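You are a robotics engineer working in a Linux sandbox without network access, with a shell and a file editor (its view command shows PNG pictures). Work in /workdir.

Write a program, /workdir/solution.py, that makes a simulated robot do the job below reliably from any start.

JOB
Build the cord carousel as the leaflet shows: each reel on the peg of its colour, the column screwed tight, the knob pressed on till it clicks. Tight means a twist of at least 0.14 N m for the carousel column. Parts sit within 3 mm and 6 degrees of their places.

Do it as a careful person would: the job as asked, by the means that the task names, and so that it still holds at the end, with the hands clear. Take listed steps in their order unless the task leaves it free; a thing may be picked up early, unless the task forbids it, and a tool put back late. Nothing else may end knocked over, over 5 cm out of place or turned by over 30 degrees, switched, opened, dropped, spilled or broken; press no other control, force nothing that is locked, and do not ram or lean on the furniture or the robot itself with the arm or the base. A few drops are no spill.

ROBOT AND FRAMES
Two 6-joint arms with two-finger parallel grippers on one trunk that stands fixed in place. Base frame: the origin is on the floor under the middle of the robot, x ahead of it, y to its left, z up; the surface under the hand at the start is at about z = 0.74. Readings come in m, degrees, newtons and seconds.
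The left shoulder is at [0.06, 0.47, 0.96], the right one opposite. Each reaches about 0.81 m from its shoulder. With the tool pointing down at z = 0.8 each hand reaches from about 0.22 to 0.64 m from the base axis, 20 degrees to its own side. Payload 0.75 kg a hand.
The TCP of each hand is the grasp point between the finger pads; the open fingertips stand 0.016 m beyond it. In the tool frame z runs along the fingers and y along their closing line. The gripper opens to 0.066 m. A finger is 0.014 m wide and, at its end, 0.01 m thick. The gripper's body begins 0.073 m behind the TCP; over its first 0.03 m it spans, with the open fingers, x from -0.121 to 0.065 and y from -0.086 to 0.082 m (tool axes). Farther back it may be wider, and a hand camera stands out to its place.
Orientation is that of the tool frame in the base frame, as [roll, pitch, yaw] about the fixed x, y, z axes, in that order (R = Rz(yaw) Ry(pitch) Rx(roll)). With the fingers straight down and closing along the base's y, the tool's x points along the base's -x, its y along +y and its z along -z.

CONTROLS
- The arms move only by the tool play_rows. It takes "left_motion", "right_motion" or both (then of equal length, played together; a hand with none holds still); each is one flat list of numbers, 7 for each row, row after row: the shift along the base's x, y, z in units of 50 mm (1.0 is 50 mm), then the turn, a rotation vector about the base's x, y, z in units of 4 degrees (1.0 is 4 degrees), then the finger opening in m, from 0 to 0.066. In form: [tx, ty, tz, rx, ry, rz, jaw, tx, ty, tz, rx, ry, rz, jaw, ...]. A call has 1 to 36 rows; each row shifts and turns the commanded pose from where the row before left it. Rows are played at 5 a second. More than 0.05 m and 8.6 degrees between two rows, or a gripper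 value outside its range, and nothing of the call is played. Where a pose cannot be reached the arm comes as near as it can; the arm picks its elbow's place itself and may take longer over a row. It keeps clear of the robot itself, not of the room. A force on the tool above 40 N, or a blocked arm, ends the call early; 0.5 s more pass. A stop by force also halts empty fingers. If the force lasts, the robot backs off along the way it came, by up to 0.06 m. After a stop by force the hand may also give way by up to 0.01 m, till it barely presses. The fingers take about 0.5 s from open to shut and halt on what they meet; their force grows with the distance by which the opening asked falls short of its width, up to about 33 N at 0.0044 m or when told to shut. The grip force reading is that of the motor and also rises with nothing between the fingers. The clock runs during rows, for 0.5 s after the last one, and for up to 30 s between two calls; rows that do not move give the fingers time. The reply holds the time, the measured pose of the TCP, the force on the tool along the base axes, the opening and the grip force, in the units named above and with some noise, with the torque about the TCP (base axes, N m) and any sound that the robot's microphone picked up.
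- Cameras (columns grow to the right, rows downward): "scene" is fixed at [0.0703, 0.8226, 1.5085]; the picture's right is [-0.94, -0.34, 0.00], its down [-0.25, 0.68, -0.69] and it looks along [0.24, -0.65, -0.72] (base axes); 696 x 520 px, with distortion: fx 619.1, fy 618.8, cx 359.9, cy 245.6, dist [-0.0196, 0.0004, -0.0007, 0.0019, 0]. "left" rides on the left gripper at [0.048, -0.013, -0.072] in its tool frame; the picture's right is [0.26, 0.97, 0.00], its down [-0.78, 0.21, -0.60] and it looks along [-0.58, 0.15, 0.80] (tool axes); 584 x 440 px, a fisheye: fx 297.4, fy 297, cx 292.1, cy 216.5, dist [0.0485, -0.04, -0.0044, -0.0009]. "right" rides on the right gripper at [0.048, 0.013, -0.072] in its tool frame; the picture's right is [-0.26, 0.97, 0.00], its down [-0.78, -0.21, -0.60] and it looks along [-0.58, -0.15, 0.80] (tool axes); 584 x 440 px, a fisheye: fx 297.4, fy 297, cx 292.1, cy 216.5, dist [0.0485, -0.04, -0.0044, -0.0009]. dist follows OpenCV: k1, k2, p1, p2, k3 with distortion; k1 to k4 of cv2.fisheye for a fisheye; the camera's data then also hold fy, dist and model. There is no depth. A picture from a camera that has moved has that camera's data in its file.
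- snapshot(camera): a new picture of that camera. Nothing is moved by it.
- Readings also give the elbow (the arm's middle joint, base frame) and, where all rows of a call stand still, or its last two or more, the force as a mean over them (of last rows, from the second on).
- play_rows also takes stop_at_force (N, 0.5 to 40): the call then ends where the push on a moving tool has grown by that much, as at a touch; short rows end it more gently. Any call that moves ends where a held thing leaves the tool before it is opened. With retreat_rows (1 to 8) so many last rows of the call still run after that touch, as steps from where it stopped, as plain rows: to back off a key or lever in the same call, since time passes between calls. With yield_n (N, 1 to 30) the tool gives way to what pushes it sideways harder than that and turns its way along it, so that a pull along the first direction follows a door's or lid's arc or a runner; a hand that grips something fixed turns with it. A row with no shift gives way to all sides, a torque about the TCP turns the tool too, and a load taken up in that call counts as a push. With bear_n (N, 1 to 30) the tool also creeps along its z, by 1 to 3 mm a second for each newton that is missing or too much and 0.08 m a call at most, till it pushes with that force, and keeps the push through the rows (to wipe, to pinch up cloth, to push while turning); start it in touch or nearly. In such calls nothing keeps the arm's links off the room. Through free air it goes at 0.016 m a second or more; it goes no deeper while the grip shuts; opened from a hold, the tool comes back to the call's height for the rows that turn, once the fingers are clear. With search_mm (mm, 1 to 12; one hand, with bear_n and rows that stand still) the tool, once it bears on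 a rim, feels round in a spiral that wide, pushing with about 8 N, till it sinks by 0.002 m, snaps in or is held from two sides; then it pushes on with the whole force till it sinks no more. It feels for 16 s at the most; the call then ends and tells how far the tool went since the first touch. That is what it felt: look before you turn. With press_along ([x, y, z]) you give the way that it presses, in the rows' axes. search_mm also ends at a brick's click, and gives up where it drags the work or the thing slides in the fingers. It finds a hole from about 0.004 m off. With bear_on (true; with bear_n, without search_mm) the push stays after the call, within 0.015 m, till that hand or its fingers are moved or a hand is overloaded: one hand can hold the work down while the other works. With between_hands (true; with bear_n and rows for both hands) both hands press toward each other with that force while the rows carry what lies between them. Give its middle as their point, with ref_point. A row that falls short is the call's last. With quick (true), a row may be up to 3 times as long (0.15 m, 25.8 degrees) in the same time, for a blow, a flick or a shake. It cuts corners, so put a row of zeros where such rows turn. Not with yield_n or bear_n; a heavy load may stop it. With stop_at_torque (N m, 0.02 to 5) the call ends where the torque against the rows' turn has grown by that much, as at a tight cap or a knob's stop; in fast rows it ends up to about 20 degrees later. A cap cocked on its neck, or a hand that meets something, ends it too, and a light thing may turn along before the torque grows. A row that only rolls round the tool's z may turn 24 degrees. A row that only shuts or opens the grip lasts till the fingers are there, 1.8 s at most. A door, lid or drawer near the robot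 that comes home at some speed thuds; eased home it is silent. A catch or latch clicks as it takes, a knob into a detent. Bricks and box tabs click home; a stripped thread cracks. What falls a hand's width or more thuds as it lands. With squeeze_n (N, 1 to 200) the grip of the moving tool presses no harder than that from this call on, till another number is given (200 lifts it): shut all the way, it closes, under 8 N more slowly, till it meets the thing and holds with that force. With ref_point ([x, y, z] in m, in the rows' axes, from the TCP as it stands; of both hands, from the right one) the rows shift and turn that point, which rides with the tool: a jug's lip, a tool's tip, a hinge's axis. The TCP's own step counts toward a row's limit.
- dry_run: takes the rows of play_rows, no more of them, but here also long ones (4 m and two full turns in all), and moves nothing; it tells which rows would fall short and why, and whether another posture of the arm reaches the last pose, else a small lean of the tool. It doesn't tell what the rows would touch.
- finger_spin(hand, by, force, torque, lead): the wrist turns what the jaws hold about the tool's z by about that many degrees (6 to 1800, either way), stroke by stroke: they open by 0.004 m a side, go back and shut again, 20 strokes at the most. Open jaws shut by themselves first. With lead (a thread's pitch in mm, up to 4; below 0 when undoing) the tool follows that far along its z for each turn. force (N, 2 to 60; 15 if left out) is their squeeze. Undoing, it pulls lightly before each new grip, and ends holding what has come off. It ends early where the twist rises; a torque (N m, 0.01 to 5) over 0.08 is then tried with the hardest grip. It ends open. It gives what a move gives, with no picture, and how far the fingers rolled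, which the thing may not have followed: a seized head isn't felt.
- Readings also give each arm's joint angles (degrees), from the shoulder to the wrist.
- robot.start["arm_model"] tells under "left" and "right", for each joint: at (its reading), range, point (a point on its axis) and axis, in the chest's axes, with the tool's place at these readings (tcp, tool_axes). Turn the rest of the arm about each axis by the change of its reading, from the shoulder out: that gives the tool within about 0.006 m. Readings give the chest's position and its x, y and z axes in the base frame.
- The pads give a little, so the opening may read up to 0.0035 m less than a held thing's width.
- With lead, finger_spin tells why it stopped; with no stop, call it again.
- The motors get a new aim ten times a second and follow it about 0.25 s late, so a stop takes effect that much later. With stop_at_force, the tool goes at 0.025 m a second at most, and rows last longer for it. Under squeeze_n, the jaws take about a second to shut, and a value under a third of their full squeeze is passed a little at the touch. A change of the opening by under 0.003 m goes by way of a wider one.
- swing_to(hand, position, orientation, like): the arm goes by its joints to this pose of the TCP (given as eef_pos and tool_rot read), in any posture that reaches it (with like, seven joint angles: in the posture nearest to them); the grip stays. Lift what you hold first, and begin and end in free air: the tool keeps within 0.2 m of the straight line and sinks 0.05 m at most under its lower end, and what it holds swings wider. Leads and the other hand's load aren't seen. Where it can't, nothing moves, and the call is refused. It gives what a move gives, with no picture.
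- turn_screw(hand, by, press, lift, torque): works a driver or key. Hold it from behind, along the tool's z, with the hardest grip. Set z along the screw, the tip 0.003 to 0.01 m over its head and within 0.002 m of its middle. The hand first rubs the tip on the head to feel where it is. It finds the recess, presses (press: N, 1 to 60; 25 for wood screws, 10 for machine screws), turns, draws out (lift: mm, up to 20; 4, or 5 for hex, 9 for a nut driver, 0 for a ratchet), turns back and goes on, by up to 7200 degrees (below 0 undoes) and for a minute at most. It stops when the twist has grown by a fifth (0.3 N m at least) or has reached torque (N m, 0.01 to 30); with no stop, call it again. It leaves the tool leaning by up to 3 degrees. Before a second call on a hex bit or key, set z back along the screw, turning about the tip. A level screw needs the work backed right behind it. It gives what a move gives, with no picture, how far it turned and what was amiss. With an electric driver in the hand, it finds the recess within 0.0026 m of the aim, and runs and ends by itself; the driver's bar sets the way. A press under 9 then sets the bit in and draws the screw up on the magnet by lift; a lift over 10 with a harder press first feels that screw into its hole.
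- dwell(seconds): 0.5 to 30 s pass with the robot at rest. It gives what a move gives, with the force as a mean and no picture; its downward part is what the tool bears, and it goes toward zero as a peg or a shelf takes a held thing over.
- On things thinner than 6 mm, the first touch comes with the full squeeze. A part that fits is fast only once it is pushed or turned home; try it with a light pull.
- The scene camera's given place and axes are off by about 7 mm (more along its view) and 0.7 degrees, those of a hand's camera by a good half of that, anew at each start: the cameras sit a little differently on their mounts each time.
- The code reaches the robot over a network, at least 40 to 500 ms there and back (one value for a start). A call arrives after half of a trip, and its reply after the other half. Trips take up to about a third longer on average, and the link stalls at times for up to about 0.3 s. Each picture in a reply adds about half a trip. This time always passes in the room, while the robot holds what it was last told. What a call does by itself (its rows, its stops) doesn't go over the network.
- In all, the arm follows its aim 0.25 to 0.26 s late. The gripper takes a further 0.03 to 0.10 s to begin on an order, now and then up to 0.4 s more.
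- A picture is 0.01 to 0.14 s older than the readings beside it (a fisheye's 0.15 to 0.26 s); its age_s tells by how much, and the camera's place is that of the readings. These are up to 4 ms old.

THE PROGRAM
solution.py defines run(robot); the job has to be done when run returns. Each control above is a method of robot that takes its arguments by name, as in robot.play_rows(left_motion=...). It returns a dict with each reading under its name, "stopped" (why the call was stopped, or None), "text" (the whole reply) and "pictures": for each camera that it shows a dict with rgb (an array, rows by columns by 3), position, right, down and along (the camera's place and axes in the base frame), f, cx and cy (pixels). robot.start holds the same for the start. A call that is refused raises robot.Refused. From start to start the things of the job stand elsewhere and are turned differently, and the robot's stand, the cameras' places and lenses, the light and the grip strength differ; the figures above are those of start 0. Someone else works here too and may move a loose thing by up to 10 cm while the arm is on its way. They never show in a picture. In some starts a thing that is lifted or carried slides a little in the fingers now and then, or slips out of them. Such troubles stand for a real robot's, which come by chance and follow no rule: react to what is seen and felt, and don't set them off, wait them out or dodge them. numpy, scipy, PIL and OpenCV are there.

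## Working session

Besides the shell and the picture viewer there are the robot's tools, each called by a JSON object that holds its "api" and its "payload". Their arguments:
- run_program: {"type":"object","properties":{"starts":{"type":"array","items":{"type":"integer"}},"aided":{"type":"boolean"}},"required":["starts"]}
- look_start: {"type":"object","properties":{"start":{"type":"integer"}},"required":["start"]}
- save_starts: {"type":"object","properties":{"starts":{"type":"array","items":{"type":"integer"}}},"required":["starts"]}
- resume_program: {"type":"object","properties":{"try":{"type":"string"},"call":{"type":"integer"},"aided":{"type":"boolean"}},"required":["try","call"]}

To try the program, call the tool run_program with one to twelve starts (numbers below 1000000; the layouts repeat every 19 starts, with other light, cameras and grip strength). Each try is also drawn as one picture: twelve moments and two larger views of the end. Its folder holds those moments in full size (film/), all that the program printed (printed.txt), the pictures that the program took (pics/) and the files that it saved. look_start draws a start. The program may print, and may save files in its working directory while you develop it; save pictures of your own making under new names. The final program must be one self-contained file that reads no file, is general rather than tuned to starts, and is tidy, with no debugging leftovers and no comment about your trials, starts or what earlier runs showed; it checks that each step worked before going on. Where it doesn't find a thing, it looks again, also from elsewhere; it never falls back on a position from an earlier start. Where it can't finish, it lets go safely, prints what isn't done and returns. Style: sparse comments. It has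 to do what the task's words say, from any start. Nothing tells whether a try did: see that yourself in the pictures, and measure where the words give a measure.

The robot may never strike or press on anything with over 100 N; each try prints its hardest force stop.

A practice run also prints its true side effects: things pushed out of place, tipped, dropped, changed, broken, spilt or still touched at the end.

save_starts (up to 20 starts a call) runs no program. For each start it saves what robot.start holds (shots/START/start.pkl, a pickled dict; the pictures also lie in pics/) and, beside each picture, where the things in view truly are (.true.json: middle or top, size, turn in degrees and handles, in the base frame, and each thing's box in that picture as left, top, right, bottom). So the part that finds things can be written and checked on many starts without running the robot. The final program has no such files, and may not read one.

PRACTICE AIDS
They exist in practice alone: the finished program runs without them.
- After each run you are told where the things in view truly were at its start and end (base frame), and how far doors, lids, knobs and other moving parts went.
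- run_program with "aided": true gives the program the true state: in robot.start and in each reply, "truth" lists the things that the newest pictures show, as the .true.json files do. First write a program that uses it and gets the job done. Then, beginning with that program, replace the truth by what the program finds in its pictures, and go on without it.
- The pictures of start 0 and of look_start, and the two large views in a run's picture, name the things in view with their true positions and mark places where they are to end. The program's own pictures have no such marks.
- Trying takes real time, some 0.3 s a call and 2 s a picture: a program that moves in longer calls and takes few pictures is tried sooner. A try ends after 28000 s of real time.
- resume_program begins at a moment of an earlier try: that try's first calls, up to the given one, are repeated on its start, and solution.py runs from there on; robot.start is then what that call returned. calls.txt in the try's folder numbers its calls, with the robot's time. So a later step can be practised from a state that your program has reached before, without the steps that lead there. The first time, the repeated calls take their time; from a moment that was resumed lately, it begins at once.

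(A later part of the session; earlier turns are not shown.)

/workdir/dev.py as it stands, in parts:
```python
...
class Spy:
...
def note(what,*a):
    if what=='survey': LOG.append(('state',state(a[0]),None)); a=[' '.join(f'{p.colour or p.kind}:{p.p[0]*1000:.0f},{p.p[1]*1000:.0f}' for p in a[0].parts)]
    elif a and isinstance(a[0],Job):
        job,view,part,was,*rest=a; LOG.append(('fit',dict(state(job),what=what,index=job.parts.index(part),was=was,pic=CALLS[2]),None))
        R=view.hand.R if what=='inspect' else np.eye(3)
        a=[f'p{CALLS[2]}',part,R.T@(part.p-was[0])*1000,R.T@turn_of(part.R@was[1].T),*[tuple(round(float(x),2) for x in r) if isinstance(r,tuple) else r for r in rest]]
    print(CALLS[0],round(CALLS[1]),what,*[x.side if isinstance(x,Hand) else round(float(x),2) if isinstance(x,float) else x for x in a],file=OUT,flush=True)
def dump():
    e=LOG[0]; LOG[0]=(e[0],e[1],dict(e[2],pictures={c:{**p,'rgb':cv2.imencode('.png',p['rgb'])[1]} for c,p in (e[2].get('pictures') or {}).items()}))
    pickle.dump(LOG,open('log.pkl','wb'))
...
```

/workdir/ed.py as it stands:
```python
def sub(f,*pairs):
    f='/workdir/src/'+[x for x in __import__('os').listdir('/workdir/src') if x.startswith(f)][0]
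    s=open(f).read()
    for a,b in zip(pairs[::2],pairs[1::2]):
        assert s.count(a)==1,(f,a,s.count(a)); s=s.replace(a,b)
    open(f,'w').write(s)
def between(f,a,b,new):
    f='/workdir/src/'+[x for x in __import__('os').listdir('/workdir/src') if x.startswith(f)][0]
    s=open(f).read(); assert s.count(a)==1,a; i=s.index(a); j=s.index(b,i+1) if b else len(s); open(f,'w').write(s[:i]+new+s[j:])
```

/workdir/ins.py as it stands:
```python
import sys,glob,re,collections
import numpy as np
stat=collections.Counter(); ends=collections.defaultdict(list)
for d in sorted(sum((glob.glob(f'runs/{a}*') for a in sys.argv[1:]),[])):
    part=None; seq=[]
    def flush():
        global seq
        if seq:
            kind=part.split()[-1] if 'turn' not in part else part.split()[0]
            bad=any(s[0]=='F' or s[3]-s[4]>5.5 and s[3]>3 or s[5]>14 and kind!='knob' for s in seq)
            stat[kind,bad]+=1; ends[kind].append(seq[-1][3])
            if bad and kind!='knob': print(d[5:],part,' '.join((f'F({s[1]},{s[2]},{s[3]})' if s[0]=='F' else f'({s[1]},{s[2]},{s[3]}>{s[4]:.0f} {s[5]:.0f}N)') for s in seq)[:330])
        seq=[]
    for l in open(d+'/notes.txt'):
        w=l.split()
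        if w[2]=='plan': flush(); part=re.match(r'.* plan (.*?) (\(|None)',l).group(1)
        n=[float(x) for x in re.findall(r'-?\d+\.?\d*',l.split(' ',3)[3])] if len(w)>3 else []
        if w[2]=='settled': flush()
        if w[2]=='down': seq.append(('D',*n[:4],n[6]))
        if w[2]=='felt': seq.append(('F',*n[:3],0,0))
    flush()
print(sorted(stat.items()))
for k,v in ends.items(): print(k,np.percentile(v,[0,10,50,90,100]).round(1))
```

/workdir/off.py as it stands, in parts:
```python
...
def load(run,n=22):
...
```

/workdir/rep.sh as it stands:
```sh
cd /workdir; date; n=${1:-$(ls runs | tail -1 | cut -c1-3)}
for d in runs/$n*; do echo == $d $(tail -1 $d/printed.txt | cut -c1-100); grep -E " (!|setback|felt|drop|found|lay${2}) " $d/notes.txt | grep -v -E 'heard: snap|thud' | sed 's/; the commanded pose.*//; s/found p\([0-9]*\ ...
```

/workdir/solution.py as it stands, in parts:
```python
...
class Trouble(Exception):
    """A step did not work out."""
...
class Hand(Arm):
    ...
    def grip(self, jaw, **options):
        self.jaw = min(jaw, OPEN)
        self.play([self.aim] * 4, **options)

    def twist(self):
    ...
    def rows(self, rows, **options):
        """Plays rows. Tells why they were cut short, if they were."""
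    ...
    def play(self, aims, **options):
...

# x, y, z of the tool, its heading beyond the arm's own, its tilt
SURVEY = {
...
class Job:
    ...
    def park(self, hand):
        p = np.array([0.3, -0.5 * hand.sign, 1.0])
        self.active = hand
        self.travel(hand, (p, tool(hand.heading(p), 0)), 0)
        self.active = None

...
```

{"api": "run_program", "payload": {"starts": [110,111,112,113,114,115,116,117,118,119,120,121]}}

```text
start 110: the program ran to its end; ended at 946 s after 519 calls; force stops 0; side effects: none; picture: runs/022_start110/film.png
truly, at the start (base frame, m): carousel foot middle [0.41, 0.15, 0.775], turned -90.0 degrees; thrust ring middle [0.524, 0.104, 0.745], turned -94.0 degrees; large turntable middle [0.503, 0.377, 0.757], turned -92.0 degrees; satin cord reel middle [0.293, -0.092, 0.763], turned -151.0 degrees; satin cord reel middle [0.336, 0.292, 0.763], turned -164.0 degrees; satin cord reel middle [0.294, 0.54, 0.763], turned -173.0 degrees; satin cord reel middle [0.375, -0.146, 0.763], turned 174.0 degrees; satin cord reel middle [0.287, 0.154, 0.763], turned -160.0 degrees; small turntable middle [0.562, -0.152, 0.757], turned -3.0 degrees; satin cord reel middle [0.409, 0.019, 0.763], turned -3.0 degrees; satin cord reel middle [0.41, 0.563, 0.763], turned -169.0 degrees; satin cord reel middle [0.485, 0.008, 0.763], turned -8.0 degrees; satin cord reel middle [0.331, 0.438, 0.763], turned -37.0 degrees; satin cord reel middle [0.29, 0.002, 0.763], turned -176.0 degrees; carousel column middle [0.539, 0.212, 0.787], turned 180.0 degrees; carousel knob middle [0.599, 0.068, 0.761], turned 5.0 degrees
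truly, at the end (base frame, m): large turntable middle [0.41, 0.15, 0.789], turned -122.0 degrees; satin cord reel middle [0.356, 0.183, 0.803], turned -128.0 degrees; satin cord reel middle [0.362, 0.109, 0.803], turned 176.0 degrees; satin cord reel middle [0.434, 0.092, 0.803], turned 123.0 degrees; small turntable middle [0.41, 0.15, 0.87], turned 79.0 degrees; satin cord reel middle [0.471, 0.138, 0.884], turned -68.0 degrees; satin cord reel middle [0.44, 0.205, 0.884], turned 140.0 degrees; satin cord reel middle [0.368, 0.196, 0.884], turned -2.0 degrees; satin cord reel middle [0.353, 0.124, 0.884], turned -81.0 degrees; satin cord reel middle [0.417, 0.088, 0.884], turned 165.0 degrees; carousel knob middle [0.41, 0.15, 0.899], turned 12.0 degrees
done

start 111: the program ran to its end; ended at 990 s after 532 calls; force stops 0; side effects: none; picture: runs/022_start111/film.png
truly, at the start (base frame, m): carousel foot middle [0.373, -0.004, 0.775], turned 179.0 degrees; thrust ring middle [0.353, 0.186, 0.745], turned 94.0 degrees; large turntable middle [0.522, 0.241, 0.757], turned 88.0 degrees; satin cord reel middle [0.334, -0.15, 0.763], turned -85.0 degrees; satin cord reel middle [0.271, 0.148, 0.763], turned -75.0 degrees; satin cord reel middle [0.22, 0.374, 0.763], turned 23.0 degrees; satin cord reel middle [0.259, -0.419, 0.763], turned -124.0 degrees; satin cord reel middle [0.325, 0.42, 0.763], turned -11.0 degrees; small turntable middle [0.581, -0.272, 0.757], turned 93.0 degrees; satin cord reel middle [0.265, -0.137, 0.763], turned -85.0 degrees; satin cord reel middle [0.361, 0.315, 0.763], turned 131.0 degrees; satin cord reel middle [0.317, -0.308, 0.763], turned -130.0 degrees; satin cord reel middle [0.283, 0.247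, 0.763], turned -92.0 degrees; satin cord reel middle [0.414, -0.347, 0.763], turned -25.0 degrees; carousel column middle [0.247, -0.029, 0.787], turned -150.0 degrees; carousel knob middle [0.515, -0.077, 0.761], turned 10.0 degrees
truly, at the end (base frame, m): carousel foot middle [0.373, -0.004, 0.775], turned 179.0 degrees; large turntable middle [0.373, -0.004, 0.789], turned 56.0 degrees; satin cord reel middle [0.425, -0.039, 0.803], turned -69.0 degrees; satin cord reel middle [0.423, 0.034, 0.803], turned -66.0 degrees; satin cord reel middle [0.352, 0.055, 0.803], turned 23.0 degrees; satin cord reel middle [0.311, -0.006, 0.803], turned -76.0 degrees; satin cord reel middle [0.356, -0.064, 0.803], turned -1.0 degrees; small turntable middle [0.373, -0.005, 0.87], turned 126.0 degrees; satin cord reel middle [0.424, 0.032, 0.884], turned -127.0 degrees; satin cord reel middle [0.354, 0.055, 0.884], turned 103.0 degrees; satin cord reel middle [0.311, -0.004, 0.884], turned -102.0 degrees; satin cord reel middle [0.354, -0.064, 0.884], turned -148.0 degrees; satin cord reel middle [0.423, -0.042, 0.884], turned 5.0 degrees; carousel column middle [0.373, -0.004, 0.844], turned -138.0 degrees; carousel knob middle [0.373, -0.004, 0.899], turned -46.0 degrees
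done

start 112: the program ran to its end; ended at 1044 s after 630 calls; force stops 0; side effects: none; picture: runs/022_start112/film.png
truly, at the start (base frame, m): carousel foot middle [0.492, 0.017, 0.775], turned -95.0 degrees; thrust ring middle [0.624, 0.042, 0.745], turned -154.0 degrees; large turntable middle [0.578, 0.241, 0.757], turned -72.0 degrees; satin cord reel middle [0.356, -0.161, 0.763], turned -74.0 degrees; satin cord reel middle [0.348, 0.168, 0.763], turned 88.0 degrees; satin cord reel middle [0.406, 0.357, 0.763], turned 71.0 degrees; satin cord reel middle [0.496, -0.284, 0.763], turned 35.0 degrees; satin cord reel middle [0.365, 0.457, 0.763], turned -107.0 degrees; small turntable middle [0.644, -0.188, 0.757], turned 1.0 degrees; satin cord reel middle [0.356, -0.036, 0.763], turned 133.0 degrees; satin cord reel middle [0.542, 0.449, 0.763], turned 123.0 degrees; satin cord reel middle [0.436, -0.173, 0.763], turned 21.0 degrees; satin cord reel middle [0.367, 0.277, 0.763], turned 32.0 degrees; satin cord reel middle [0.409, -0.253, 0.763], turned -9.0 degrees; carousel column middle [0.326, 0.102, 0.787], turned -159.0 degrees; carousel knob middle [0.412, 0.199, 0.761], turned 29.0 degrees
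truly, at the end (base frame, m): carousel foot middle [0.492, 0.017, 0.775], turned -95.0 degrees; large turntable middle [0.491, 0.017, 0.789], turned -94.0 degrees; satin cord reel middle [0.468, -0.041, 0.803], turned 133.0 degrees; satin cord reel middle [0.54, -0.022, 0.803], turned 7.0 degrees; small turntable middle [0.491, 0.017, 0.87], turned 24.0 degrees; satin cord reel middle [0.517, -0.04, 0.884], turned 136.0 degrees; satin cord reel middle [0.553, 0.023, 0.884], turned 135.0 degrees; satin cord reel middle [0.504, 0.078, 0.884], turned 70.0 degrees; satin cord reel middle [0.437, 0.048, 0.884], turned 17.0 degrees; satin cord reel middle [0.444, -0.026, 0.884], turned 8.0 degrees; carousel knob middle [0.492, 0.017, 0.899], turned -4.0 degrees
done

start 113: the program ran to its end; ended at 1173 s after 606 calls; force stops 0; side effects: none; picture: runs/022_start113/film.png
truly, at the start (base frame, m): carousel foot middle [0.369, 0.09, 0.775], turned -88.0 degrees; thrust ring middle [0.498, 0.112, 0.745], turned -110.0 degrees; large turntable middle [0.488, 0.316, 0.757], turned -79.0 degrees; satin cord reel middle [0.247, -0.067, 0.763], turned 174.0 degrees; satin cord reel middle [0.312, 0.231, 0.763], turned 158.0 degrees; satin cord reel middle [0.251, 0.493, 0.763], turned 71.0 degrees; satin cord reel middle [0.27, -0.323, 0.763], turned -34.0 degrees; satin cord reel middle [0.235, 0.129, 0.763], turned -150.0 degrees; small turntable middle [0.51, -0.129, 0.757], turned -160.0 degrees; satin cord reel middle [0.331, -0.089, 0.763], turned -178.0 degrees; satin cord reel middle [0.349, 0.516, 0.763], turned -163.0 degrees; satin cord reel middle [0.234, 0.04, 0.763], turned 28.0 degrees; satin cord reel middle [0.307,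 0.371, 0.763], turned 10.0 degrees; satin cord reel middle [0.264, -0.232, 0.763], turned -96.0 degrees; carousel column middle [0.493, 0.037, 0.787], turned -107.0 degrees; carousel knob middle [0.597, 0.151, 0.761], turned -53.0 degrees
truly, at the end (base frame, m): small turntable middle [0.369, 0.09, 0.87], turned -139.0 degrees; satin cord reel middle [0.327, 0.137, 0.884], turned -167.0 degrees; satin cord reel middle [0.311, 0.065, 0.884], turned 129.0 degrees; satin cord reel middle [0.374, 0.027, 0.884], turned -21.0 degrees; satin cord reel middle [0.429, 0.075, 0.884], turned 23.0 degrees; satin cord reel middle [0.401, 0.143, 0.884], turned -148.0 degrees; carousel knob middle [0.369, 0.09, 0.899], turned -66.0 degrees
done

start 114: the program ran to its end; ended at 1035 s after 543 calls; force stops 0; side effects: none; picture: runs/022_start114/film.png
truly, at the start (base frame, m): carousel foot middle [0.386, 0.118, 0.775], turned -91.0 degrees; thrust ring middle [0.475, 0.237, 0.745], turned -86.0 degrees; large turntable middle [0.496, 0.386, 0.757], turned -86.0 degrees; satin cord reel middle [0.257, -0.069, 0.763], turned -79.0 degrees; satin cord reel middle [0.278, 0.247, 0.763], turned -69.0 degrees; satin cord reel middle [0.241, 0.457, 0.763], turned 102.0 degrees; satin cord reel middle [0.313, -0.225, 0.763], turned -141.0 degrees; satin cord reel middle [0.345, 0.37, 0.763], turned 70.0 degrees; small turntable middle [0.486, -0.126, 0.757], turned -5.0 degrees; satin cord reel middle [0.26, 0.082, 0.763], turned -88.0 degrees; satin cord reel middle [0.41, 0.541, 0.763], turned 147.0 degrees; satin cord reel middle [0.261, 0.161, 0.763], turned 89.0 degrees; satin cord reel middle [0.261, 0.327, 0.763], turned 13.0 degrees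; satin cord reel middle [0.341, -0.077, 0.763], turned 74.0 degrees; carousel column middle [0.553, 0.215, 0.787], turned -92.0 degrees; carousel knob middle [0.594, 0.096, 0.761], turned -56.0 degrees
truly, at the end (base frame, m): carousel foot middle [0.386, 0.118, 0.775], turned -91.0 degrees; large turntable middle [0.386, 0.118, 0.789], turned -122.0 degrees; satin cord reel middle [0.333, 0.151, 0.803], turned -63.0 degrees; satin cord reel middle [0.339, 0.077, 0.803], turned -79.0 degrees; satin cord reel middle [0.401, 0.18, 0.803], turned 60.0 degrees; small turntable middle [0.385, 0.118, 0.87], turned 41.0 degrees; satin cord reel middle [0.427, 0.071, 0.884], turned -121.0 degrees; satin cord reel middle [0.443, 0.142, 0.884], turned 82.0 degrees; satin cord reel middle [0.381, 0.181, 0.884], turned 80.0 degrees; satin cord reel middle [0.324, 0.133, 0.884], turned -28.0 degrees; satin cord reel middle [0.353, 0.064, 0.884], turned 81.0 degrees; carousel knob middle [0.386, 0.118, 0.899], turned -67.0 degrees
done

start 115: the program ran to its end; ended at 908 s after 526 calls; force stops 0; side effects: none; picture: runs/022_start115/film.png
truly, at the start (base frame, m): carousel foot middle [0.424, 0.082, 0.775], turned -89.0 degrees; thrust ring middle [0.297, 0.001, 0.745], turned 82.0 degrees; large turntable middle [0.545, 0.31, 0.757], turned -70.0 degrees; satin cord reel middle [0.273, -0.202, 0.763], turned 155.0 degrees; satin cord reel middle [0.326, 0.234, 0.763], turned -39.0 degrees; satin cord reel middle [0.327, 0.443, 0.763], turned -60.0 degrees; satin cord reel middle [0.427, -0.286, 0.763], turned -40.0 degrees; satin cord reel middle [0.395, 0.32, 0.763], turned 70.0 degrees; small turntable middle [0.573, -0.182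, 0.757], turned -94.0 degrees; satin cord reel middle [0.408, -0.183, 0.763], turned 172.0 degrees; satin cord reel middle [0.439, 0.485, 0.763], turned -18.0 degrees; satin cord reel middle [0.34, -0.09, 0.763], turned 140.0 degrees; satin cord reel middle [0.304, 0.358, 0.763], turned 30.0 degrees; satin cord reel middle [0.314, -0.301, 0.763], turned -61.0 degrees; carousel column middle [0.615, -0.012, 0.787], turned -134.0 degrees; carousel knob middle [0.633, 0.145, 0.761], turned 4.0 degrees
truly, at the end (base frame, m): carousel foot middle [0.424, 0.082, 0.775], turned -89.0 degrees; large turntable middle [0.424, 0.082, 0.789], turned -99.0 degrees; satin cord reel middle [0.363, 0.092, 0.803], turned 114.0 degrees; satin cord reel middle [0.48, 0.11, 0.803], turned 8.0 degrees; satin cord reel middle [0.414, 0.144, 0.803], turned 15.0 degrees; small turntable middle [0.424, 0.082, 0.87], turned -19.0 degrees; satin cord reel middle [0.404, 0.022, 0.884], turned 179.0 degrees; satin cord reel middle [0.474, 0.044, 0.884], turned -50.0 degrees; satin cord reel middle [0.476, 0.117, 0.884], turned 176.0 degrees; satin cord reel middle [0.407, 0.142, 0.884], turned 12.0 degrees; satin cord reel middle [0.361, 0.083, 0.884], turned -70.0 degrees; carousel knob middle [0.424, 0.082, 0.899], turned -13.0 degrees
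done

start 116: the program ran to its end; ended at 964 s after 522 calls; force stops 0; side effects: none; picture: runs/022_start116/film.png
truly, at the start (base frame, m): carousel foot middle [0.299, -0.031, 0.775], turned 1.0 degrees; thrust ring middle [0.359, 0.099, 0.745], turned 107.0 degrees; large turntable middle [0.557, 0.267, 0.757], turned -81.0 degrees; satin cord reel middle [0.283, -0.346, 0.763], turned 102.0 degrees; satin cord reel middle [0.241, 0.31, 0.763], turned -103.0 degrees; satin cord reel middle [0.363, 0.432, 0.763], turned -12.0 degrees; satin cord reel middle [0.266, -0.173, 0.763], turned -8.0 degrees; satin cord reel middle [0.441, 0.04, 0.763], turned 5.0 degrees; small turntable middle [0.442, -0.309, 0.757], turned 161.0 degrees; satin cord reel middle [0.423, -0.046, 0.763], turned -93.0 degrees; satin cord reel middle [0.379, 0.283, 0.763], turned -39.0 degrees; satin cord reel middle [0.586, -0.037, 0.763], turned -87.0 degrees; satin cord reel middle [0.388, 0.185, 0.763], turned -68.0 degrees; satin cord reel middle [0.273, -0.264, 0.763], turned 68.0 degrees; carousel column middle [0.519, -0.134, 0.787], turned -49.0 degrees; carousel knob middle [0.556, 0.069, 0.761], turned 124.0 degrees
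truly, at the end (base frame, m): carousel foot middle [0.299, -0.031, 0.775], turned 1.0 degrees; large turntable middle [0.299, -0.031, 0.789], turned -127.0 degrees; satin cord reel middle [0.248, 0.007, 0.803], turned 107.0 degrees; satin cord reel middle [0.247, -0.067, 0.803], turned -109.0 degrees; satin cord reel middle [0.317, -0.091, 0.803], turned -118.0 degrees; satin cord reel middle [0.362, -0.032, 0.803], turned -10.0 degrees; satin cord reel middle [0.319, 0.028, 0.803], turned 17.0 degrees; small turntable middle [0.299, -0.031, 0.87], turned -157.0 degrees; satin cord reel middle [0.274, 0.027, 0.884], turned -40.0 degrees; satin cord reel middle [0.236, -0.037, 0.884], turned -78.0 degrees; satin cord reel middle [0.284, -0.093, 0.884], turned -41.0 degrees; satin cord reel middle [0.352, -0.064, 0.884], turned -113.0 degrees; satin cord reel middle [0.346, 0.009, 0.884], turned 70.0 degrees; carousel knob middle [0.299, -0.031, 0.899], turned 99.0 degrees
done

start 117: the program ran to its end; ended at 1049 s after 504 calls; force stops 0; side effects: none; picture: runs/022_start117/film.png
truly, at the start (base frame, m): carousel foot middle [0.423, 0.195, 0.775], turned -101.0 degrees; thrust ring middle [0.638, 0.338, 0.745], turned 92.0 degrees; large turntable middle [0.592, 0.509, 0.757], turned 175.0 degrees; satin cord reel middle [0.401, -0.062, 0.763], turned -85.0 degrees; satin cord reel middle [0.26, 0.199, 0.763], turned -25.0 degrees; satin cord reel middle [0.359, 0.491, 0.763], turned -58.0 degrees; satin cord reel middle [0.324, -0.173, 0.763], turned -105.0 degrees; satin cord reel middle [0.441, 0.431, 0.763], turned -5.0 degrees; small turntable middle [0.535, -0.058, 0.757], turned 90.0 degrees; satin cord reel middle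 [0.337, 0.055, 0.763], turned -78.0 degrees; satin cord reel middle [0.351, 0.605, 0.763], turned 15.0 degrees; satin cord reel middle [0.445, -0.239, 0.763], turned -167.0 degrees; satin cord reel middle [0.297, 0.389, 0.763], turned 0.0 degrees; satin cord reel middle [0.314, -0.074, 0.763], turned -35.0 degrees; carousel column middle [0.446, 0.326, 0.787], turned 95.0 degrees; carousel knob middle [0.642, 0.144, 0.761], turned 45.0 degrees
truly, at the end (base frame, m): carousel foot middle [0.423, 0.195, 0.775], turned -102.0 degrees; large turntable middle [0.422, 0.195, 0.789], turned 133.0 degrees; satin cord reel middle [0.468, 0.237, 0.803], turned -60.0 degrees; satin cord reel middle [0.397, 0.251, 0.803], turned -7.0 degrees; satin cord reel middle [0.36, 0.187, 0.803], turned -119.0 degrees; small turntable middle [0.422, 0.195, 0.87], turned 107.0 degrees; satin cord reel middle [0.482, 0.214, 0.884], turned -29.0 degrees; satin cord reel middle [0.423, 0.258, 0.884], turned -42.0 degrees; satin cord reel middle [0.363, 0.216, 0.884], turned -66.0 degrees; satin cord reel middle [0.384, 0.145, 0.884], turned -28.0 degrees; satin cord reel middle [0.458, 0.144, 0.884], turned -21.0 degrees; carousel knob middle [0.423, 0.195, 0.899], turned 37.0 degrees
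done

start 118: the program ran to its end; ended at 899 s after 515 calls; force stops 1, the hardest at 40 N; side effects: none; picture: runs/022_start118/film.png
truly, at the start (base frame, m): carousel foot middle [0.362, 0.034, 0.775], turned -89.0 degrees; thrust ring middle [0.495, 0.132, 0.745], turned 168.0 degrees; large turntable middle [0.485, 0.27, 0.757], turned -94.0 degrees; satin cord reel middle [0.272, -0.141, 0.763], turned 82.0 degrees; satin cord reel middle [0.265, 0.484, 0.763], turned -25.0 degrees; satin cord reel middle [0.269, 0.379, 0.763], turned -24.0 degrees; satin cord reel middle [0.441, -0.339, 0.763], turned -59.0 degrees; satin cord reel middle [0.343, 0.225, 0.763], turned 89.0 degrees; small turntable middle [0.503, -0.17, 0.757], turned -12.0 degrees; satin cord reel middle [0.247, 0.192, 0.763], turned 5.0 degrees; satin cord reel middle [0.467, 0.422, 0.763], turned 155.0 degrees; satin cord reel middle [0.347, -0.218, 0.763], turned -4.0 degrees; satin cord reel middle [0.261, 0.267, 0.763], turned 19.0 degrees; satin cord reel middle [0.343, -0.323, 0.763], turned 38.0 degrees; carousel column middle [0.241, 0.113, 0.787], turned 148.0 degrees; carousel knob middle [0.576, 0.082, 0.761], turned -44.0 degrees
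truly, at the end (base frame, m): carousel foot middle [0.362, 0.034, 0.775], turned -89.0 degrees; large turntable middle [0.362, 0.034, 0.789], turned -125.0 degrees; satin cord reel middle [0.311, 0.07, 0.803], turned 87.0 degrees; satin cord reel middle [0.312, -0.004, 0.803], turned -93.0 degrees; satin cord reel middle [0.382, -0.025, 0.803], turned -129.0 degrees; small turntable middle [0.362, 0.034, 0.87], turned 16.0 degrees; satin cord reel middle [0.379, -0.026, 0.884], turned 78.0 degrees; satin cord reel middle [0.424, 0.032, 0.884], turned 115.0 degrees; satin cord reel middle [0.384, 0.093, 0.884], turned 76.0 degrees; satin cord reel middle [0.312, 0.073, 0.884], turned 32.0 degrees; satin cord reel middle [0.309, -0.001, 0.884], turned 111.0 degrees; carousel knob middle [0.362, 0.034, 0.899], turned -63.0 degrees
done

start 119: the program ran to its end; ended at 1040 s after 545 calls; force stops 0; side effects: none; picture: runs/022_start119/film.png
truly, at the start (base frame, m): carousel foot middle [0.41, 0.1, 0.775], turned -90.0 degrees; thrust ring middle [0.293, 0.086, 0.745], turned -61.0 degrees; large turntable middle [0.576, 0.35, 0.757], turned 173.0 degrees; satin cord reel middle [0.351, -0.087, 0.763], turned -162.0 degrees; satin cord reel middle [0.275, 0.16, 0.763], turned -143.0 degrees; satin cord reel middle [0.303, 0.456, 0.763], turned 142.0 degrees; satin cord reel middle [0.438, -0.292, 0.763], turned -131.0 degrees; satin cord reel middle [0.421, 0.251, 0.763], turned -71.0 degrees; small turntable middle [0.585, -0.127, 0.757], turned 9.0 degrees; satin cord reel middle [0.287, -0.012, 0.763], turned 105.0 degrees; satin cord reel middle [0.401, 0.361, 0.763], turned -41.0 degrees; satin cord reel middle [0.413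, -0.168, 0.763], turned 13.0 degrees; satin cord reel middle [0.309, 0.37, 0.763], turned 31.0 degrees; satin cord reel middle [0.311, -0.17, 0.763], turned -138.0 degrees; carousel column middle [0.547, 0.03, 0.787], turned -101.0 degrees; carousel knob middle [0.641, 0.088, 0.761], turned 44.0 degrees
truly, at the end (base frame, m): large turntable middle [0.41, 0.1, 0.789], turned 135.0 degrees; satin cord reel middle [0.454, 0.144, 0.803], turned -139.0 degrees; satin cord reel middle [0.381, 0.157, 0.803], turned -131.0 degrees; small turntable middle [0.41, 0.1, 0.87], turned 11.0 degrees; satin cord reel middle [0.422, 0.039, 0.884], turned 158.0 degrees; satin cord reel middle [0.472, 0.093, 0.884], turned -96.0 degrees; satin cord reel middle [0.436, 0.157, 0.884], turned 111.0 degrees; satin cord reel middle [0.364, 0.142, 0.884], turned 8.0 degrees; satin cord reel middle [0.355, 0.069, 0.884], turned -163.0 degrees; carousel knob middle [0.41, 0.1, 0.899], turned 8.0 degrees
done

start 120: the program ran to its end; ended at 1095 s after 540 calls; force stops 0; side effects: none; picture: runs/022_start120/film.png
truly, at the start (base frame, m): carousel foot middle [0.41, 0.05, 0.775], turned -90.0 degrees; thrust ring middle [0.636, 0.139, 0.745], turned 32.0 degrees; large turntable middle [0.569, 0.371, 0.757], turned -174.0 degrees; satin cord reel middle [0.391, -0.111, 0.763], turned -145.0 degrees; satin cord reel middle [0.403, 0.221, 0.763], turned -127.0 degrees; satin cord reel middle [0.289, 0.342, 0.763], turned 19.0 degrees; satin cord reel middle [0.379, -0.264, 0.763], turned 39.0 degrees; satin cord reel middle [0.263, 0.01, 0.763], turned -153.0 degrees; small turntable middle [0.571, -0.193, 0.757], turned -51.0 degrees; satin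 cord reel middle [0.312, 0.185, 0.763], turned 28.0 degrees; satin cord reel middle [0.402, 0.379, 0.763], turned -19.0 degrees; satin cord reel middle [0.261, -0.259, 0.763], turned 51.0 degrees; satin cord reel middle [0.303, 0.439, 0.763], turned -59.0 degrees; satin cord reel middle [0.37, -0.363, 0.763], turned 95.0 degrees; carousel column middle [0.547, 0.041, 0.787], turned -153.0 degrees; carousel knob middle [0.491, 0.202, 0.761], turned -138.0 degrees
truly, at the end (base frame, m): carousel foot middle [0.41, 0.05, 0.775], turned -90.0 degrees; large turntable middle [0.41, 0.05, 0.789], turned 141.0 degrees; satin cord reel middle [0.449, 0.099, 0.803], turned -105.0 degrees; satin cord reel middle [0.376, 0.102, 0.803], turned -144.0 degrees; satin cord reel middle [0.35, 0.033, 0.803], turned -11.0 degrees; small turntable middle [0.41, 0.05, 0.87], turned -24.0 degrees; satin cord reel middle [0.385, -0.007, 0.884], turned 47.0 degrees; satin cord reel middle [0.456, 0.008, 0.884], turned -87.0 degrees; satin cord reel middle [0.464, 0.082, 0.884], turned 130.0 degrees; satin cord reel middle [0.396, 0.111, 0.884], turned -97.0 degrees; satin cord reel middle [0.347, 0.056, 0.884], turned -162.0 degrees; carousel knob middle [0.41, 0.05, 0.899], turned 155.0 degrees
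done

start 121: the program ran to its end; ended at 897 s after 486 calls; force stops 0; side effects: none; picture: runs/022_start121/film.png
truly, at the start (base frame, m): carousel foot middle [0.409, 0.158, 0.775], turned -93.0 degrees; thrust ring middle [0.588, 0.033, 0.745], turned -164.0 degrees; large turntable middle [0.532, 0.38, 0.757], turned -12.0 degrees; satin cord reel middle [0.343, -0.245, 0.763], turned 61.0 degrees; satin cord reel middle [0.262, 0.253, 0.763], turned -8.0 degrees; satin cord reel middle [0.433, 0.57, 0.763], turned -132.0 degrees; satin cord reel middle [0.327, -0.108, 0.763], turned 59.0 degrees; satin cord reel middle [0.341, 0.297, 0.763], turned 53.0 degrees; small turntable middle [0.54, -0.179, 0.757], turned 97.0 degrees; satin cord reel middle [0.374, 0.012, 0.763], turned -86.0 degrees; satin cord reel middle [0.342, 0.526, 0.763], turned -146.0 degrees; satin cord reel middle [0.276, -0.017, 0.763], turned 130.0 degrees; satin cord reel middle [0.259, 0.41, 0.763], turned 166.0 degrees; satin cord reel middle [0.236, 0.072, 0.763], turned -147.0 degrees; carousel column middle [0.525, -0.011, 0.787], turned 76.0 degrees; carousel knob middle [0.618, 0.099, 0.761], turned -151.0 degrees
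truly, at the end (base frame, m): large turntable middle [0.409, 0.158, 0.789], turned -43.0 degrees; satin cord reel middle [0.415, 0.22, 0.803], turned 89.0 degrees; satin cord reel middle [0.351, 0.184, 0.803], turned -8.0 degrees; small turntable middle [0.409, 0.158, 0.87], turned -175.0 degrees; satin cord reel middle [0.403, 0.221, 0.884], turned 16.0 degrees; satin cord reel middle [0.347, 0.172, 0.884], turned 120.0 degrees; satin cord reel middle [0.376, 0.104, 0.884], turned 146.0 degrees; satin cord reel middle [0.45, 0.11, 0.884], turned 141.0 degrees; satin cord reel middle [0.466, 0.182, 0.884], turned -177.0 degrees; carousel knob middle [0.409, 0.158, 0.899], turned -162.0 degrees
done
```

```bash
cd /workdir && bash rep.sh 022 | cut -c1-110 | grep -v -E "held thing left|torque grew|it sank"; python ins.py 022; grep -B6 -A10 "passed its limit" runs/022_start118/notes.txt | cut -c1-150
```

```text
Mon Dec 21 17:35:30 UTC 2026
== runs/022_start110 done
362 678 green reel GONE
368 689 found p88 green reel [-52.6  -2.7  -0. ] 0.0 False
334 614 twists [ 0.  16.  30.9 26.9 32.  46.7]
== runs/022_start111 done
455 854 purple reel GONE
461 866 found p111 purple reel [ 77.5 -27.1  -0. ] 0.0 False
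357 676 twists [ 0.  18.2 21.1 19.9 20.9 25.  21.9 31.8 37.1 52.6]
== runs/022_start112 done
514 850 teal reel GONE
520 862 found p110 teal reel [-90.3 -24.1  -0. ] 0.0 False
458 756 twists [ 0.  17.1 27.4 31.  26.3 26.6 25.9 37.5 37.3 48.4]
== runs/022_start113 done
84 188 large turntable SLIP
90 199 found p34 large turntable [-1.2  0.8 -0. ] 0.0 False
94 210 large turntable GONE
100 221 found p39 large turntable [55.2 36.2 -0. ] 0.0 False
389 781 ! play_rows None left hand out of reach, approached as far as the arm can: row 1 (row 1: the arm can't
390 782 left arm was held up: out of reach
400 797 ! play_rows None left hand out of reach, approached as far as the arm can: row 1 (row 1: the arm can't
401 798 left arm was held up: out of reach
410 812 ! play_rows None left hand out of reach, approached as far as the arm can: row 1 (row 1: the arm can't
411 812 left arm was held up: out of reach
420 826 ! play_rows None left hand out of reach, approached as far as the arm can: row 1 (row 1: the arm can't
421 827 left arm was held up: out of reach
429 838 twists [ 0.  30.9 43. ]
== runs/022_start114 done
93 203 red reel GONE
99 217 found p38 red reel [28.  70.8 -0. ] 0.0 False
385 744 twists [ 0.  17.9 18.8 17.9 25.9 23.  19.  15.9 25.9 23.9 36.  38.1 38.9 24.9 29.9 29.9 25.  35.  27. 
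== runs/022_start115 done
381 683 felt right [0.9 1.6 0.3]
521 899 felt left [ 0.5 -0.5  0.8]
353 629 twists [ 0.  33.9 35.9 32.9 37.9 35.  38.  33.  40.9]
== runs/022_start116 done
357 671 twists [ 0.  27.  26.  29.2 20.9 31.  30.3 32.3 29.9 29.  30.  36.  31.1 39.1 49. ]
== runs/022_start117 done
324 690 twists [ 0.  13.1 26.  17.1 18.1 26.1 23.1 20.2 29.1 32.1 44.1]
== runs/022_start118 done
77 159 ! play_rows stopped in row 1 (left hand): the force on the tool passed its limit at 40 N (the readings 
78 160 left arm was held up: stopped in row 1 (left hand): the force on the tool passed its limit at 40 N (the
352 624 twists [ 0.  24.  37.1 29.  30.9 35.  37.  37.  36.  36.2 28.  46. ]
== runs/022_start119 done
467 900 purple reel GONE
473 911 found p115 purple reel [ 2.3 81.6 -0. ] 0.0 False
540 1030 felt left [ 0.6 -1.3  1.4]
351 681 twists [ 0.  23.  29.  28.1 26.1 29.  28.1 27.1 35.  32.  29.  10.1 32.1 35.2 37.8 42.1]
== runs/022_start120 done
364 738 twists [ 0.  21.9 24.1 24.  34.2 35.1 33.3 32.3 30.  35.1 31.1 34.1 36.1 48.2]
== runs/022_start121 done
328 625 twists [ 0.  23.1 24.  34.  34.1 43.1]
022_start111 large turntable (0.3,-0.3,33.5>33 1N) (0.1,-0.7,24.4>24 1N) (0.9,-0.5,17.9>14 3N) (0.1,-0.5,8.5>8 2N) (0.4,-0.2,5.3>-2 9N) (0.2,-0.3,3.2>-2 9N) (0.2,-0.3,2.9>-5 10N)
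022_start112 small turntable (0.1,0.2,30.2>27 0N) (-0.0,0.0,22.3>20 -0N) (0.2,0.3,14.1>12 4N) (-0.1,0.5,10.2>4 -2N) (-0.1,-0.0,1.2>0 2N)
022_start114 small turntable (-0.3,0.2,31.9>32 3N) (-0.5,0.1,22.6>22 3N) (-0.8,0.2,15.8>13 6N) (-0.8,0.1,12.1>6 8N) (-0.9,-0.0,4.1>2 5N) (-0.6,0.4,1.6>-2 8N)
022_start115 small turntable (2.1,2.6,36.4>34 5N) (0.3,0.9,29.7>26 -2N) (0.3,0.9,22.3>20 5N) (0.5,1.2,21.8>12 4N) F(0.9,1.6,0.3)
022_start120 red reel (0.8,-0.6,23.5>21 6N) (2.9,-3.2,22.9>13 12N)
022_start120 red reel (0.1,0.1,23.2>20 6N) (2.8,-2.3,22.4>13 12N)
022_start121 column (0.8,-0.8,5.8>0 10N) (1.4,-0.5,0.0>-2 8N)
[(('column', False), 11), (('column', True), 1), (('knob', False), 9), (('knob', True), 3), (('large', False), 11), (('large', True), 1), (('reel', False), 120), (('reel', True), 2), (('ring', False), 12), (('small', False), 9), (('small', True), 3)]
ring [-0.7 -0.1  0.1  1.1  1.8]
large [0.2 0.2 0.6 1.2 2.9]
reel [-2.5 -0.9  0.2  1.5 22.9]
column [-0.2  0.   0.6  1.3  1.7]
small [0.3 0.6 1.  1.3 1.6]
knob [0.3 0.4 1.2 2.1 2.1]
70 141 sight p28 ring [-0.1  0.   0. ] [0. 0. 0.] (0.73, 110.0)
70 141 plan large turntable (0.0, 'left', 0)
72 152 sight p29 foot [-0.5  0.5  0. ] [0. 0. 0.] (0.76, 238.0)
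74 156 sight p30 large turntable [ 0.1 -0.3  0. ] [0.  0.  0.1] (0.75, 400.0)
76 158 sight p31 large turntable [-0.1  0.4  0. ] [ 0.   0.  -0.1] (0.73, 407.0)
76 158 grasp left [ 0.1  0.3 -0.3]
77 159 ! play_rows stopped in row 1 (left hand): the force on the tool passed its limit at 40 N (the readings are from after the stop); the commanded 
78 160 setback the left arm was held up: stopped in row 1 (left hand): the force on the tool passed its limit at 40 N (the readings are from after the
78 160 plan large turntable (0.0, 'left', 0)
80 164 sight p32 foot [-0.  -0.1  0. ] [0. 0. 0.] (0.77, 239.0)
82 168 sight p33 large turntable [0.1 0.2 0. ] [0.  0.  0.1] (0.75, 394.0)
84 170 sight p34 large turntable [ 0.4 -0.   0. ] [0.  0.  0.1] (0.71, 409.0)
84 170 grasp left [-1.   0.5  0. ]
85 172 shut left 26.8
87 173 inspect p35 large turntable [ 0.1 -0.1 -0.8] [-0.  -0.1  0.3] (0.67, 0.63)
90 180 inspect p36 large turntable [ 0.1 -0.4  0.1] [ 0.  -0.1  0.1] (0.68, 0.64)
90 180 over left [-1.7  0.7  3.6]
93 183 settled left [ 0.3 -0.1  3.5]
```

View /workdir/runs/022_start113/film.png

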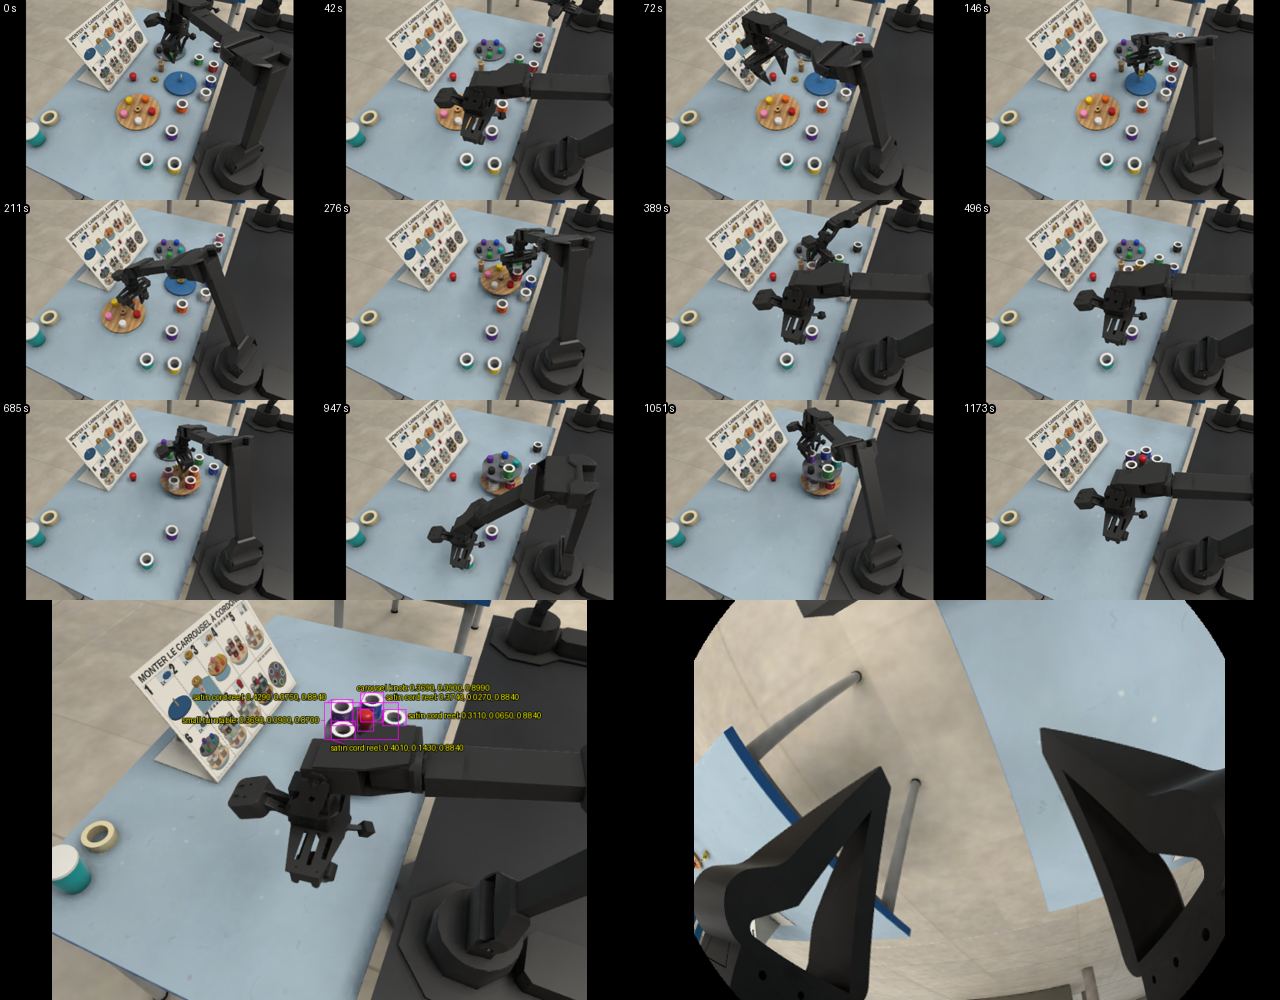

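```bash
cd /workdir && awk '/ strokes/{f=1} / plan small/{f=0} f' runs/022_start113/notes.txt | tail -32 | cut -c1-260; grep twists runs/022_start114/notes.txt | tail -3;  awk '/ plan red/{f=1} / plan orange/{f=0} f' runs/022_start120/notes.txt | cut -c1-120; ls runs/022_start118 runs/022_start120 runs/022_start113
```

```text
359 743 sight p97 large turntable [0.1 0.2 0. ] [0.  0.  0.1] (0.6, 771.0)
362 748 shut left 34.4 [ 0.1 -0.2  0.6] 0.02
364 750 twists [0.  3.1 1.3]
366 754 ! play_rows stopped in row 7 (left hand): the torque grew by the amount asked; the commanded pose is now the measured one 
367 755 ran 41 0.0 [-0.3 -0.1  0.3] 11.0
370 759 sight p98 large turntable [0.1 0.3 0. ] [0. 0. 0.] (0.6, 775.0)
374 765 shut left 34.8 [-0.1  0.2  1.1] 0.0
388 779 twists [ 0.  23.  18.  21.1 17.9 17.9 30.  31.9 21.9 25.9 27.  28.9 35.9 28.9 44. ]
389 781 ! play_rows None left hand out of reach, approached as far as the arm can: row 1 (row 1: the arm can't take that pose from this posture; short by 0.0 m and 3.0 degrees)
390 782 setback the left arm was held up: out of reach
390 782 strokes left 0 280.0
392 785 sight p99 large turntable [-0.  -0.3  0. ] [0.  0.  0.2] (0.7, 702.0)
396 792 shut left 34.2 [ 0.2 -0.3 -0.3] 0.0
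399 795 twists [ 0.  25.9 39.8 54. ]
400 797 ! play_rows None left hand out of reach, approached as far as the arm can: row 1 (row 1: the arm can't take that pose from this posture; short by 0.0 m and 4.0 degrees)
401 798 setback the left arm was held up: out of reach
401 798 strokes left 0 280.0
403 800 sight p100 large turntable [-0. -0.  0.] [ 0.  0. -0.] (0.7, 698.0)
407 808 shut left 34.6 [-0.1  0.3  0.8] -0.0
409 810 twists [ 0.  24.  50.1]
410 812 ! play_rows None left hand out of reach, approached as far as the arm can: row 1 (row 1: the arm can't take that pose from this posture; short by 0.0 m and 4.0 degrees)
411 812 setback the left arm was held up: out of reach
411 812 strokes left 0 280.0
413 815 sight p101 large turntable [-0.  0.  0.] [ 0.  0. -0.] (0.7, 693.0)
417 822 shut left 34.4 [-0.1  0.9  0.6] -0.09
419 824 twists [ 0. 37. 58.]
420 826 ! play_rows None left hand out of reach, approached as far as the arm can: row 1 (row 1: the arm can't take that pose from this posture; short by 0.0 m and 3.0 degrees)
421 827 setback the left arm was held up: out of reach
421 827 strokes left 0 280.0
423 829 sight p102 large turntable [0.1 0.  0. ] [ 0.   0.  -0.1] (0.71, 699.0)
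427 836 shut left 34.4 [-0.  -2.4  0.4] -0.05
429 838 twists [ 0.  30.9 43. ]
341 677 twists [ 0. 10. 12.]
358 713 twists [ 0.  10.   1.1]
385 744 twists [ 0.  17.9 18.8 17.9 25.9 23.  19.  15.9 25.9 23.9 36.  38.1 38.9 24.9 29.9 29.9 25.  35.  27.  37.9 53.9]
93 215 plan red reel (5.4, 'left', 30)
95 220 sight p35 red reel [-0.1  1.2  0. ] [0. 0. 0.] (0.75, 193.0)
97 223 sight p36 red reel [ 0.6 -0.1  0. ] [0. 0. 0.] (0.69, 254.0)
97 223 grasp left [-1.1 -0.2 -1.1]
98 225 shut left 48.0
100 227 inspect p37 red reel [-0.6  0.5  0.2] [-0.2 -0.7  0.1] (0.72, 0.71)
102 232 inspect p38 red reel [ 0.  -0.1  0.5] [ 0.   0.1 -0. ] (0.74, 0.69)
102 232 sight p38 large turntable [-0.   0.3  0. ] [0. 0. 0.] (0.72, 242.0)
105 236 inspect p39 red reel [-3.   0.2  2.3] [ 0.2 -1.1 -0.1] (0.68, 0.65)
105 236 over left [ 2.5 -1.9  4.7]
107 240 settled left [-0.3 -0.6  5.4]
108 241 down left [ 0.8 -0.6 23.5] 21 [1.4, -2.1, 6.0]
109 243 down left [ 2.9 -3.2 22.9] 13 [-0.8, 1.5, 12.1]
110 243 inspect p40 red reel [-0.1  0.3  0.3] [-0.3  0.   0.2] (0.75, 0.71)
113 246 inspect p41 red reel [ 0.3 -0.3 -0.5] [-0.1  0.1  0. ] (0.75, 0.7)
113 246 sight p41 large turntable [-0.3 -0.8  0. ] [ 0.   0.  -2.8] (0.7, 257.0)
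116 250 inspect p42 red reel [0.2 0.5 0.3] [-0.  -0.1  0. ] (0.73, 0.67)
116 250 over left [0.1 1.6 3.8]
119 255 settled left [ 0.5 -0.4  4.5]
120 256 down left [ 0.1  0.1 23.2] 20 [-1.6, 0.6, 6.5]
121 258 down left [ 2.8 -2.3 22.4] 13 [-3.5, 4.3, 11.8]
122 258 inspect p43 red reel [-0.3 -0.3  0.1] [ 0. -0. -0.] (0.73, 0.68)
125 261 inspect p44 red reel [-0.1  0.1 -0.2] [-0.1  0.1  0. ] (0.76, 0.72)
125 261 sight p44 large turntable [0.1 0.2 0. ] [ 0.   0.  -2.6] (0.71, 252.0)
128 265 inspect p45 red reel [ 0.5  0.  -0.2] [ 0.  0. -0.] (0.71, 0.68)
128 265 over left [-0.4  0.4  5.4]
128 265 settled left [-0.4  0.4  5.4]
129 268 down left [ 0.8  0.4 22.1] 21 [1.3, -2.1, 2.9]
130 269 down left [ 0.5  1.3 10.8] 12 [0.1, 0.1, 3.0]
131 270 down left [1.3 0.5 0.8] 1 [1.0, -0.2, 4.2]
134 274 sight p46 red reel [-2.3  0.4  0. ] [0. 0. 0.] (0.68, 193.0)
runs/022_start113:
calls.txt
film
film.png
log.pkl
notes.txt
pics
printed.txt
solution.py

runs/022_start118:
calls.txt
film
film.png
log.pkl
notes.txt
pics
printed.txt
solution.py

runs/022_start120:
calls.txt
film
film.png
log.pkl
notes.txt
pics
printed.txt
solution.py
```

```bash
cd /workdir && cat > lg.py <<'E'
import pickle,sys,numpy as np
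np.set_printoptions(precision=2,suppress=True,linewidth=200)
L=[e for e in pickle.load(open(f'runs/{sys.argv[1]}/log.pkl','rb')) if e[0] not in('fit','state')]
side=sys.argv[2]
for n in range(int(sys.argv[3]),int(sys.argv[4])+1):
    name,k,r=L[n]; m=k.get(side+'_motion')
    print(n,name,{a:b for a,b in k.items() if 'motion' not in a},'' if m is None else (len(m)//7,np.reshape(m,(-1,7))[:,:6].sum(0)*([50]*3+[4]*3),m[-1]))
    if side+'_eef_pos' in r: print('    ',r['t'],*[r[side+'_'+a] for a in('eef_pos','joint angles','wrist_force','ft_torque','opening','grasp_force')])
E
python lg.py 022_start113 left 386 390; python lg.py 022_start118 left 74 78
```

```text
386 play_rows {} (1, array([-0.64, -0.11, -0.27,  0.17, -0.07, -1.21]), 0.0)
     776.8 [0.3704, 0.0914, 0.8497] [51.2, 34.6, 0.0, 79.7, -1.5, 66.5, 124.6] [1.1, -0.8, 10.0] [0.11, 0.45, 0.36] 0.0348 33.3
387 play_rows {} (1, array([ 1.66, -1.48,  1.87, -0.53,  0.07, -0.63]), 0.0)
     777.8 [0.3705, 0.0913, 0.8497] [51.2, 34.6, 0.0, 79.7, -1.4, 66.5, 123.4] [-3.7, 5.1, 7.7] [0.28, 0.03, 0.29] 0.0348 32.8
388 play_rows {} (1, array([-0.78,  0.6 , -0.81,  0.29, -0.04, -1.21]), 0.0)
     778.7 [0.3705, 0.0913, 0.8497] [51.2, 34.7, 0.0, 79.6, -1.5, 66.6, 123.4] [-8.8, 11.0, 5.4] [-0.38, -0.15, 0.44] 0.0348 32.6
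389 play_rows {'squeeze_n': 200} (4, array([0., 0., 0., 0., 0., 0.]), 0.048)
     780.7 [0.3706, 0.0915, 0.8497] [51.2, 34.7, 0.0, 79.6, -1.7, 66.7, 123.5] [-2.7, 4.0, -0.2] [-0.24, -0.12, 0.02] 0.0485 0.1
390 swing_to {'hand': 'left', 'position': [0.3731625839411159, 0.08650474418669667, 0.8620550928326292], 'orientation': [-178.5695400550919, 1.1103066517607116, -108.4666809797647]} 
     781.7 [0.3705, 0.0916, 0.85] [51.2, 34.7, 0.0, 79.5, -1.7, 66.9, 123.5] [-2.4, 5.1, -1.8] [-0.08, -0.01, 0.02] 0.0485 0.1
74 snapshot {'camera': 'left'} 
75 play_rows {} (4, array([ -0.42,  -1.52, -27.9 ,  -0.11,  -0.06,  -0.53]), 0.045)
     158.0 [0.4883, 0.2688, 0.7636] [27.3, 41.0, 0.0, 87.1, -6.4, 53.5, 2.2] [1.4, -0.5, 2.8] [0.09, 0.29, 0.09] 0.0448 0.1
76 snapshot {'camera': 'left'} 
77 play_rows {} (4, array([0., 0., 0., 0., 0., 0.]), 0.0)
     159.0 [0.4884, 0.268, 0.7634] [27.4, 40.8, 0.0, 87.4, -6.3, 52.9, 2.4] [-2.6, 1.0, 0.4] [-0.32, -0.23, 0.08] 0.0264 26.1
78 swing_to {'hand': 'left', 'position': [0.4932698398927988, 0.2646538327018108, 0.7743202557376883], 'orientation': [174.97103355877067, 0.4712670196829705, 151.0877659466056]} 
     159.8 [0.4883, 0.2685, 0.7636] [27.3, 40.8, 0.0, 87.4, -6.3, 53.0, 2.1] [0.2, -0.2, 0.3] [0.06, -0.14, -0.04] 0.0269 2.7
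```

```bash
cd /workdir && cat > e1.py <<'E'
from ed import *
sub('b','''        self.play([self.aim] * 4, **options)
''','''        for _ in range(2):
            if not self.rows([[0, 0, 0, 0, 0, 0, self.jaw]] * 4, **options):
                break
''')
sub('f','''        p = np.array([0.3, -0.5 * hand.sign, 1.0])
''','''        p = np.array(PARK[hand.side])
''')
sub('d','''# x, y, z of the tool,''','''PARK = {"left": (0.22, 0.65, 1.0), "right": (0.3, -0.5, 1.0)}
# x, y, z of the tool,''')
E
python e1.py; cat > x9.py <<'E'
real_run=run
def run(robot):
    global read_scene
    robot=Spy(robot); seed=int(robot.start['left_eef_pos'][0]*1e4); plain=read_scene; n=[0]; fails=1+seed%2; note('drop','fails',fails)
    def rs(*a):
        n[0]+=1
        if n[0]<=fails: raise Trouble('injected')
        return plain(*a)
    read_scene=rs
    lower=Job.lower; m=[0]
    def low(self,hand,R):
        m[0]+=1
        if m[0] in(2,3,4): return False
        if m[0]==6: raise Trouble('injected')
        return lower(self,hand,R)
    Job.lower=low
    try: real_run(robot)
    finally: dump()
E
cat src/*.py dev.py x9.py > solution.py
```

```text
(no output)
```

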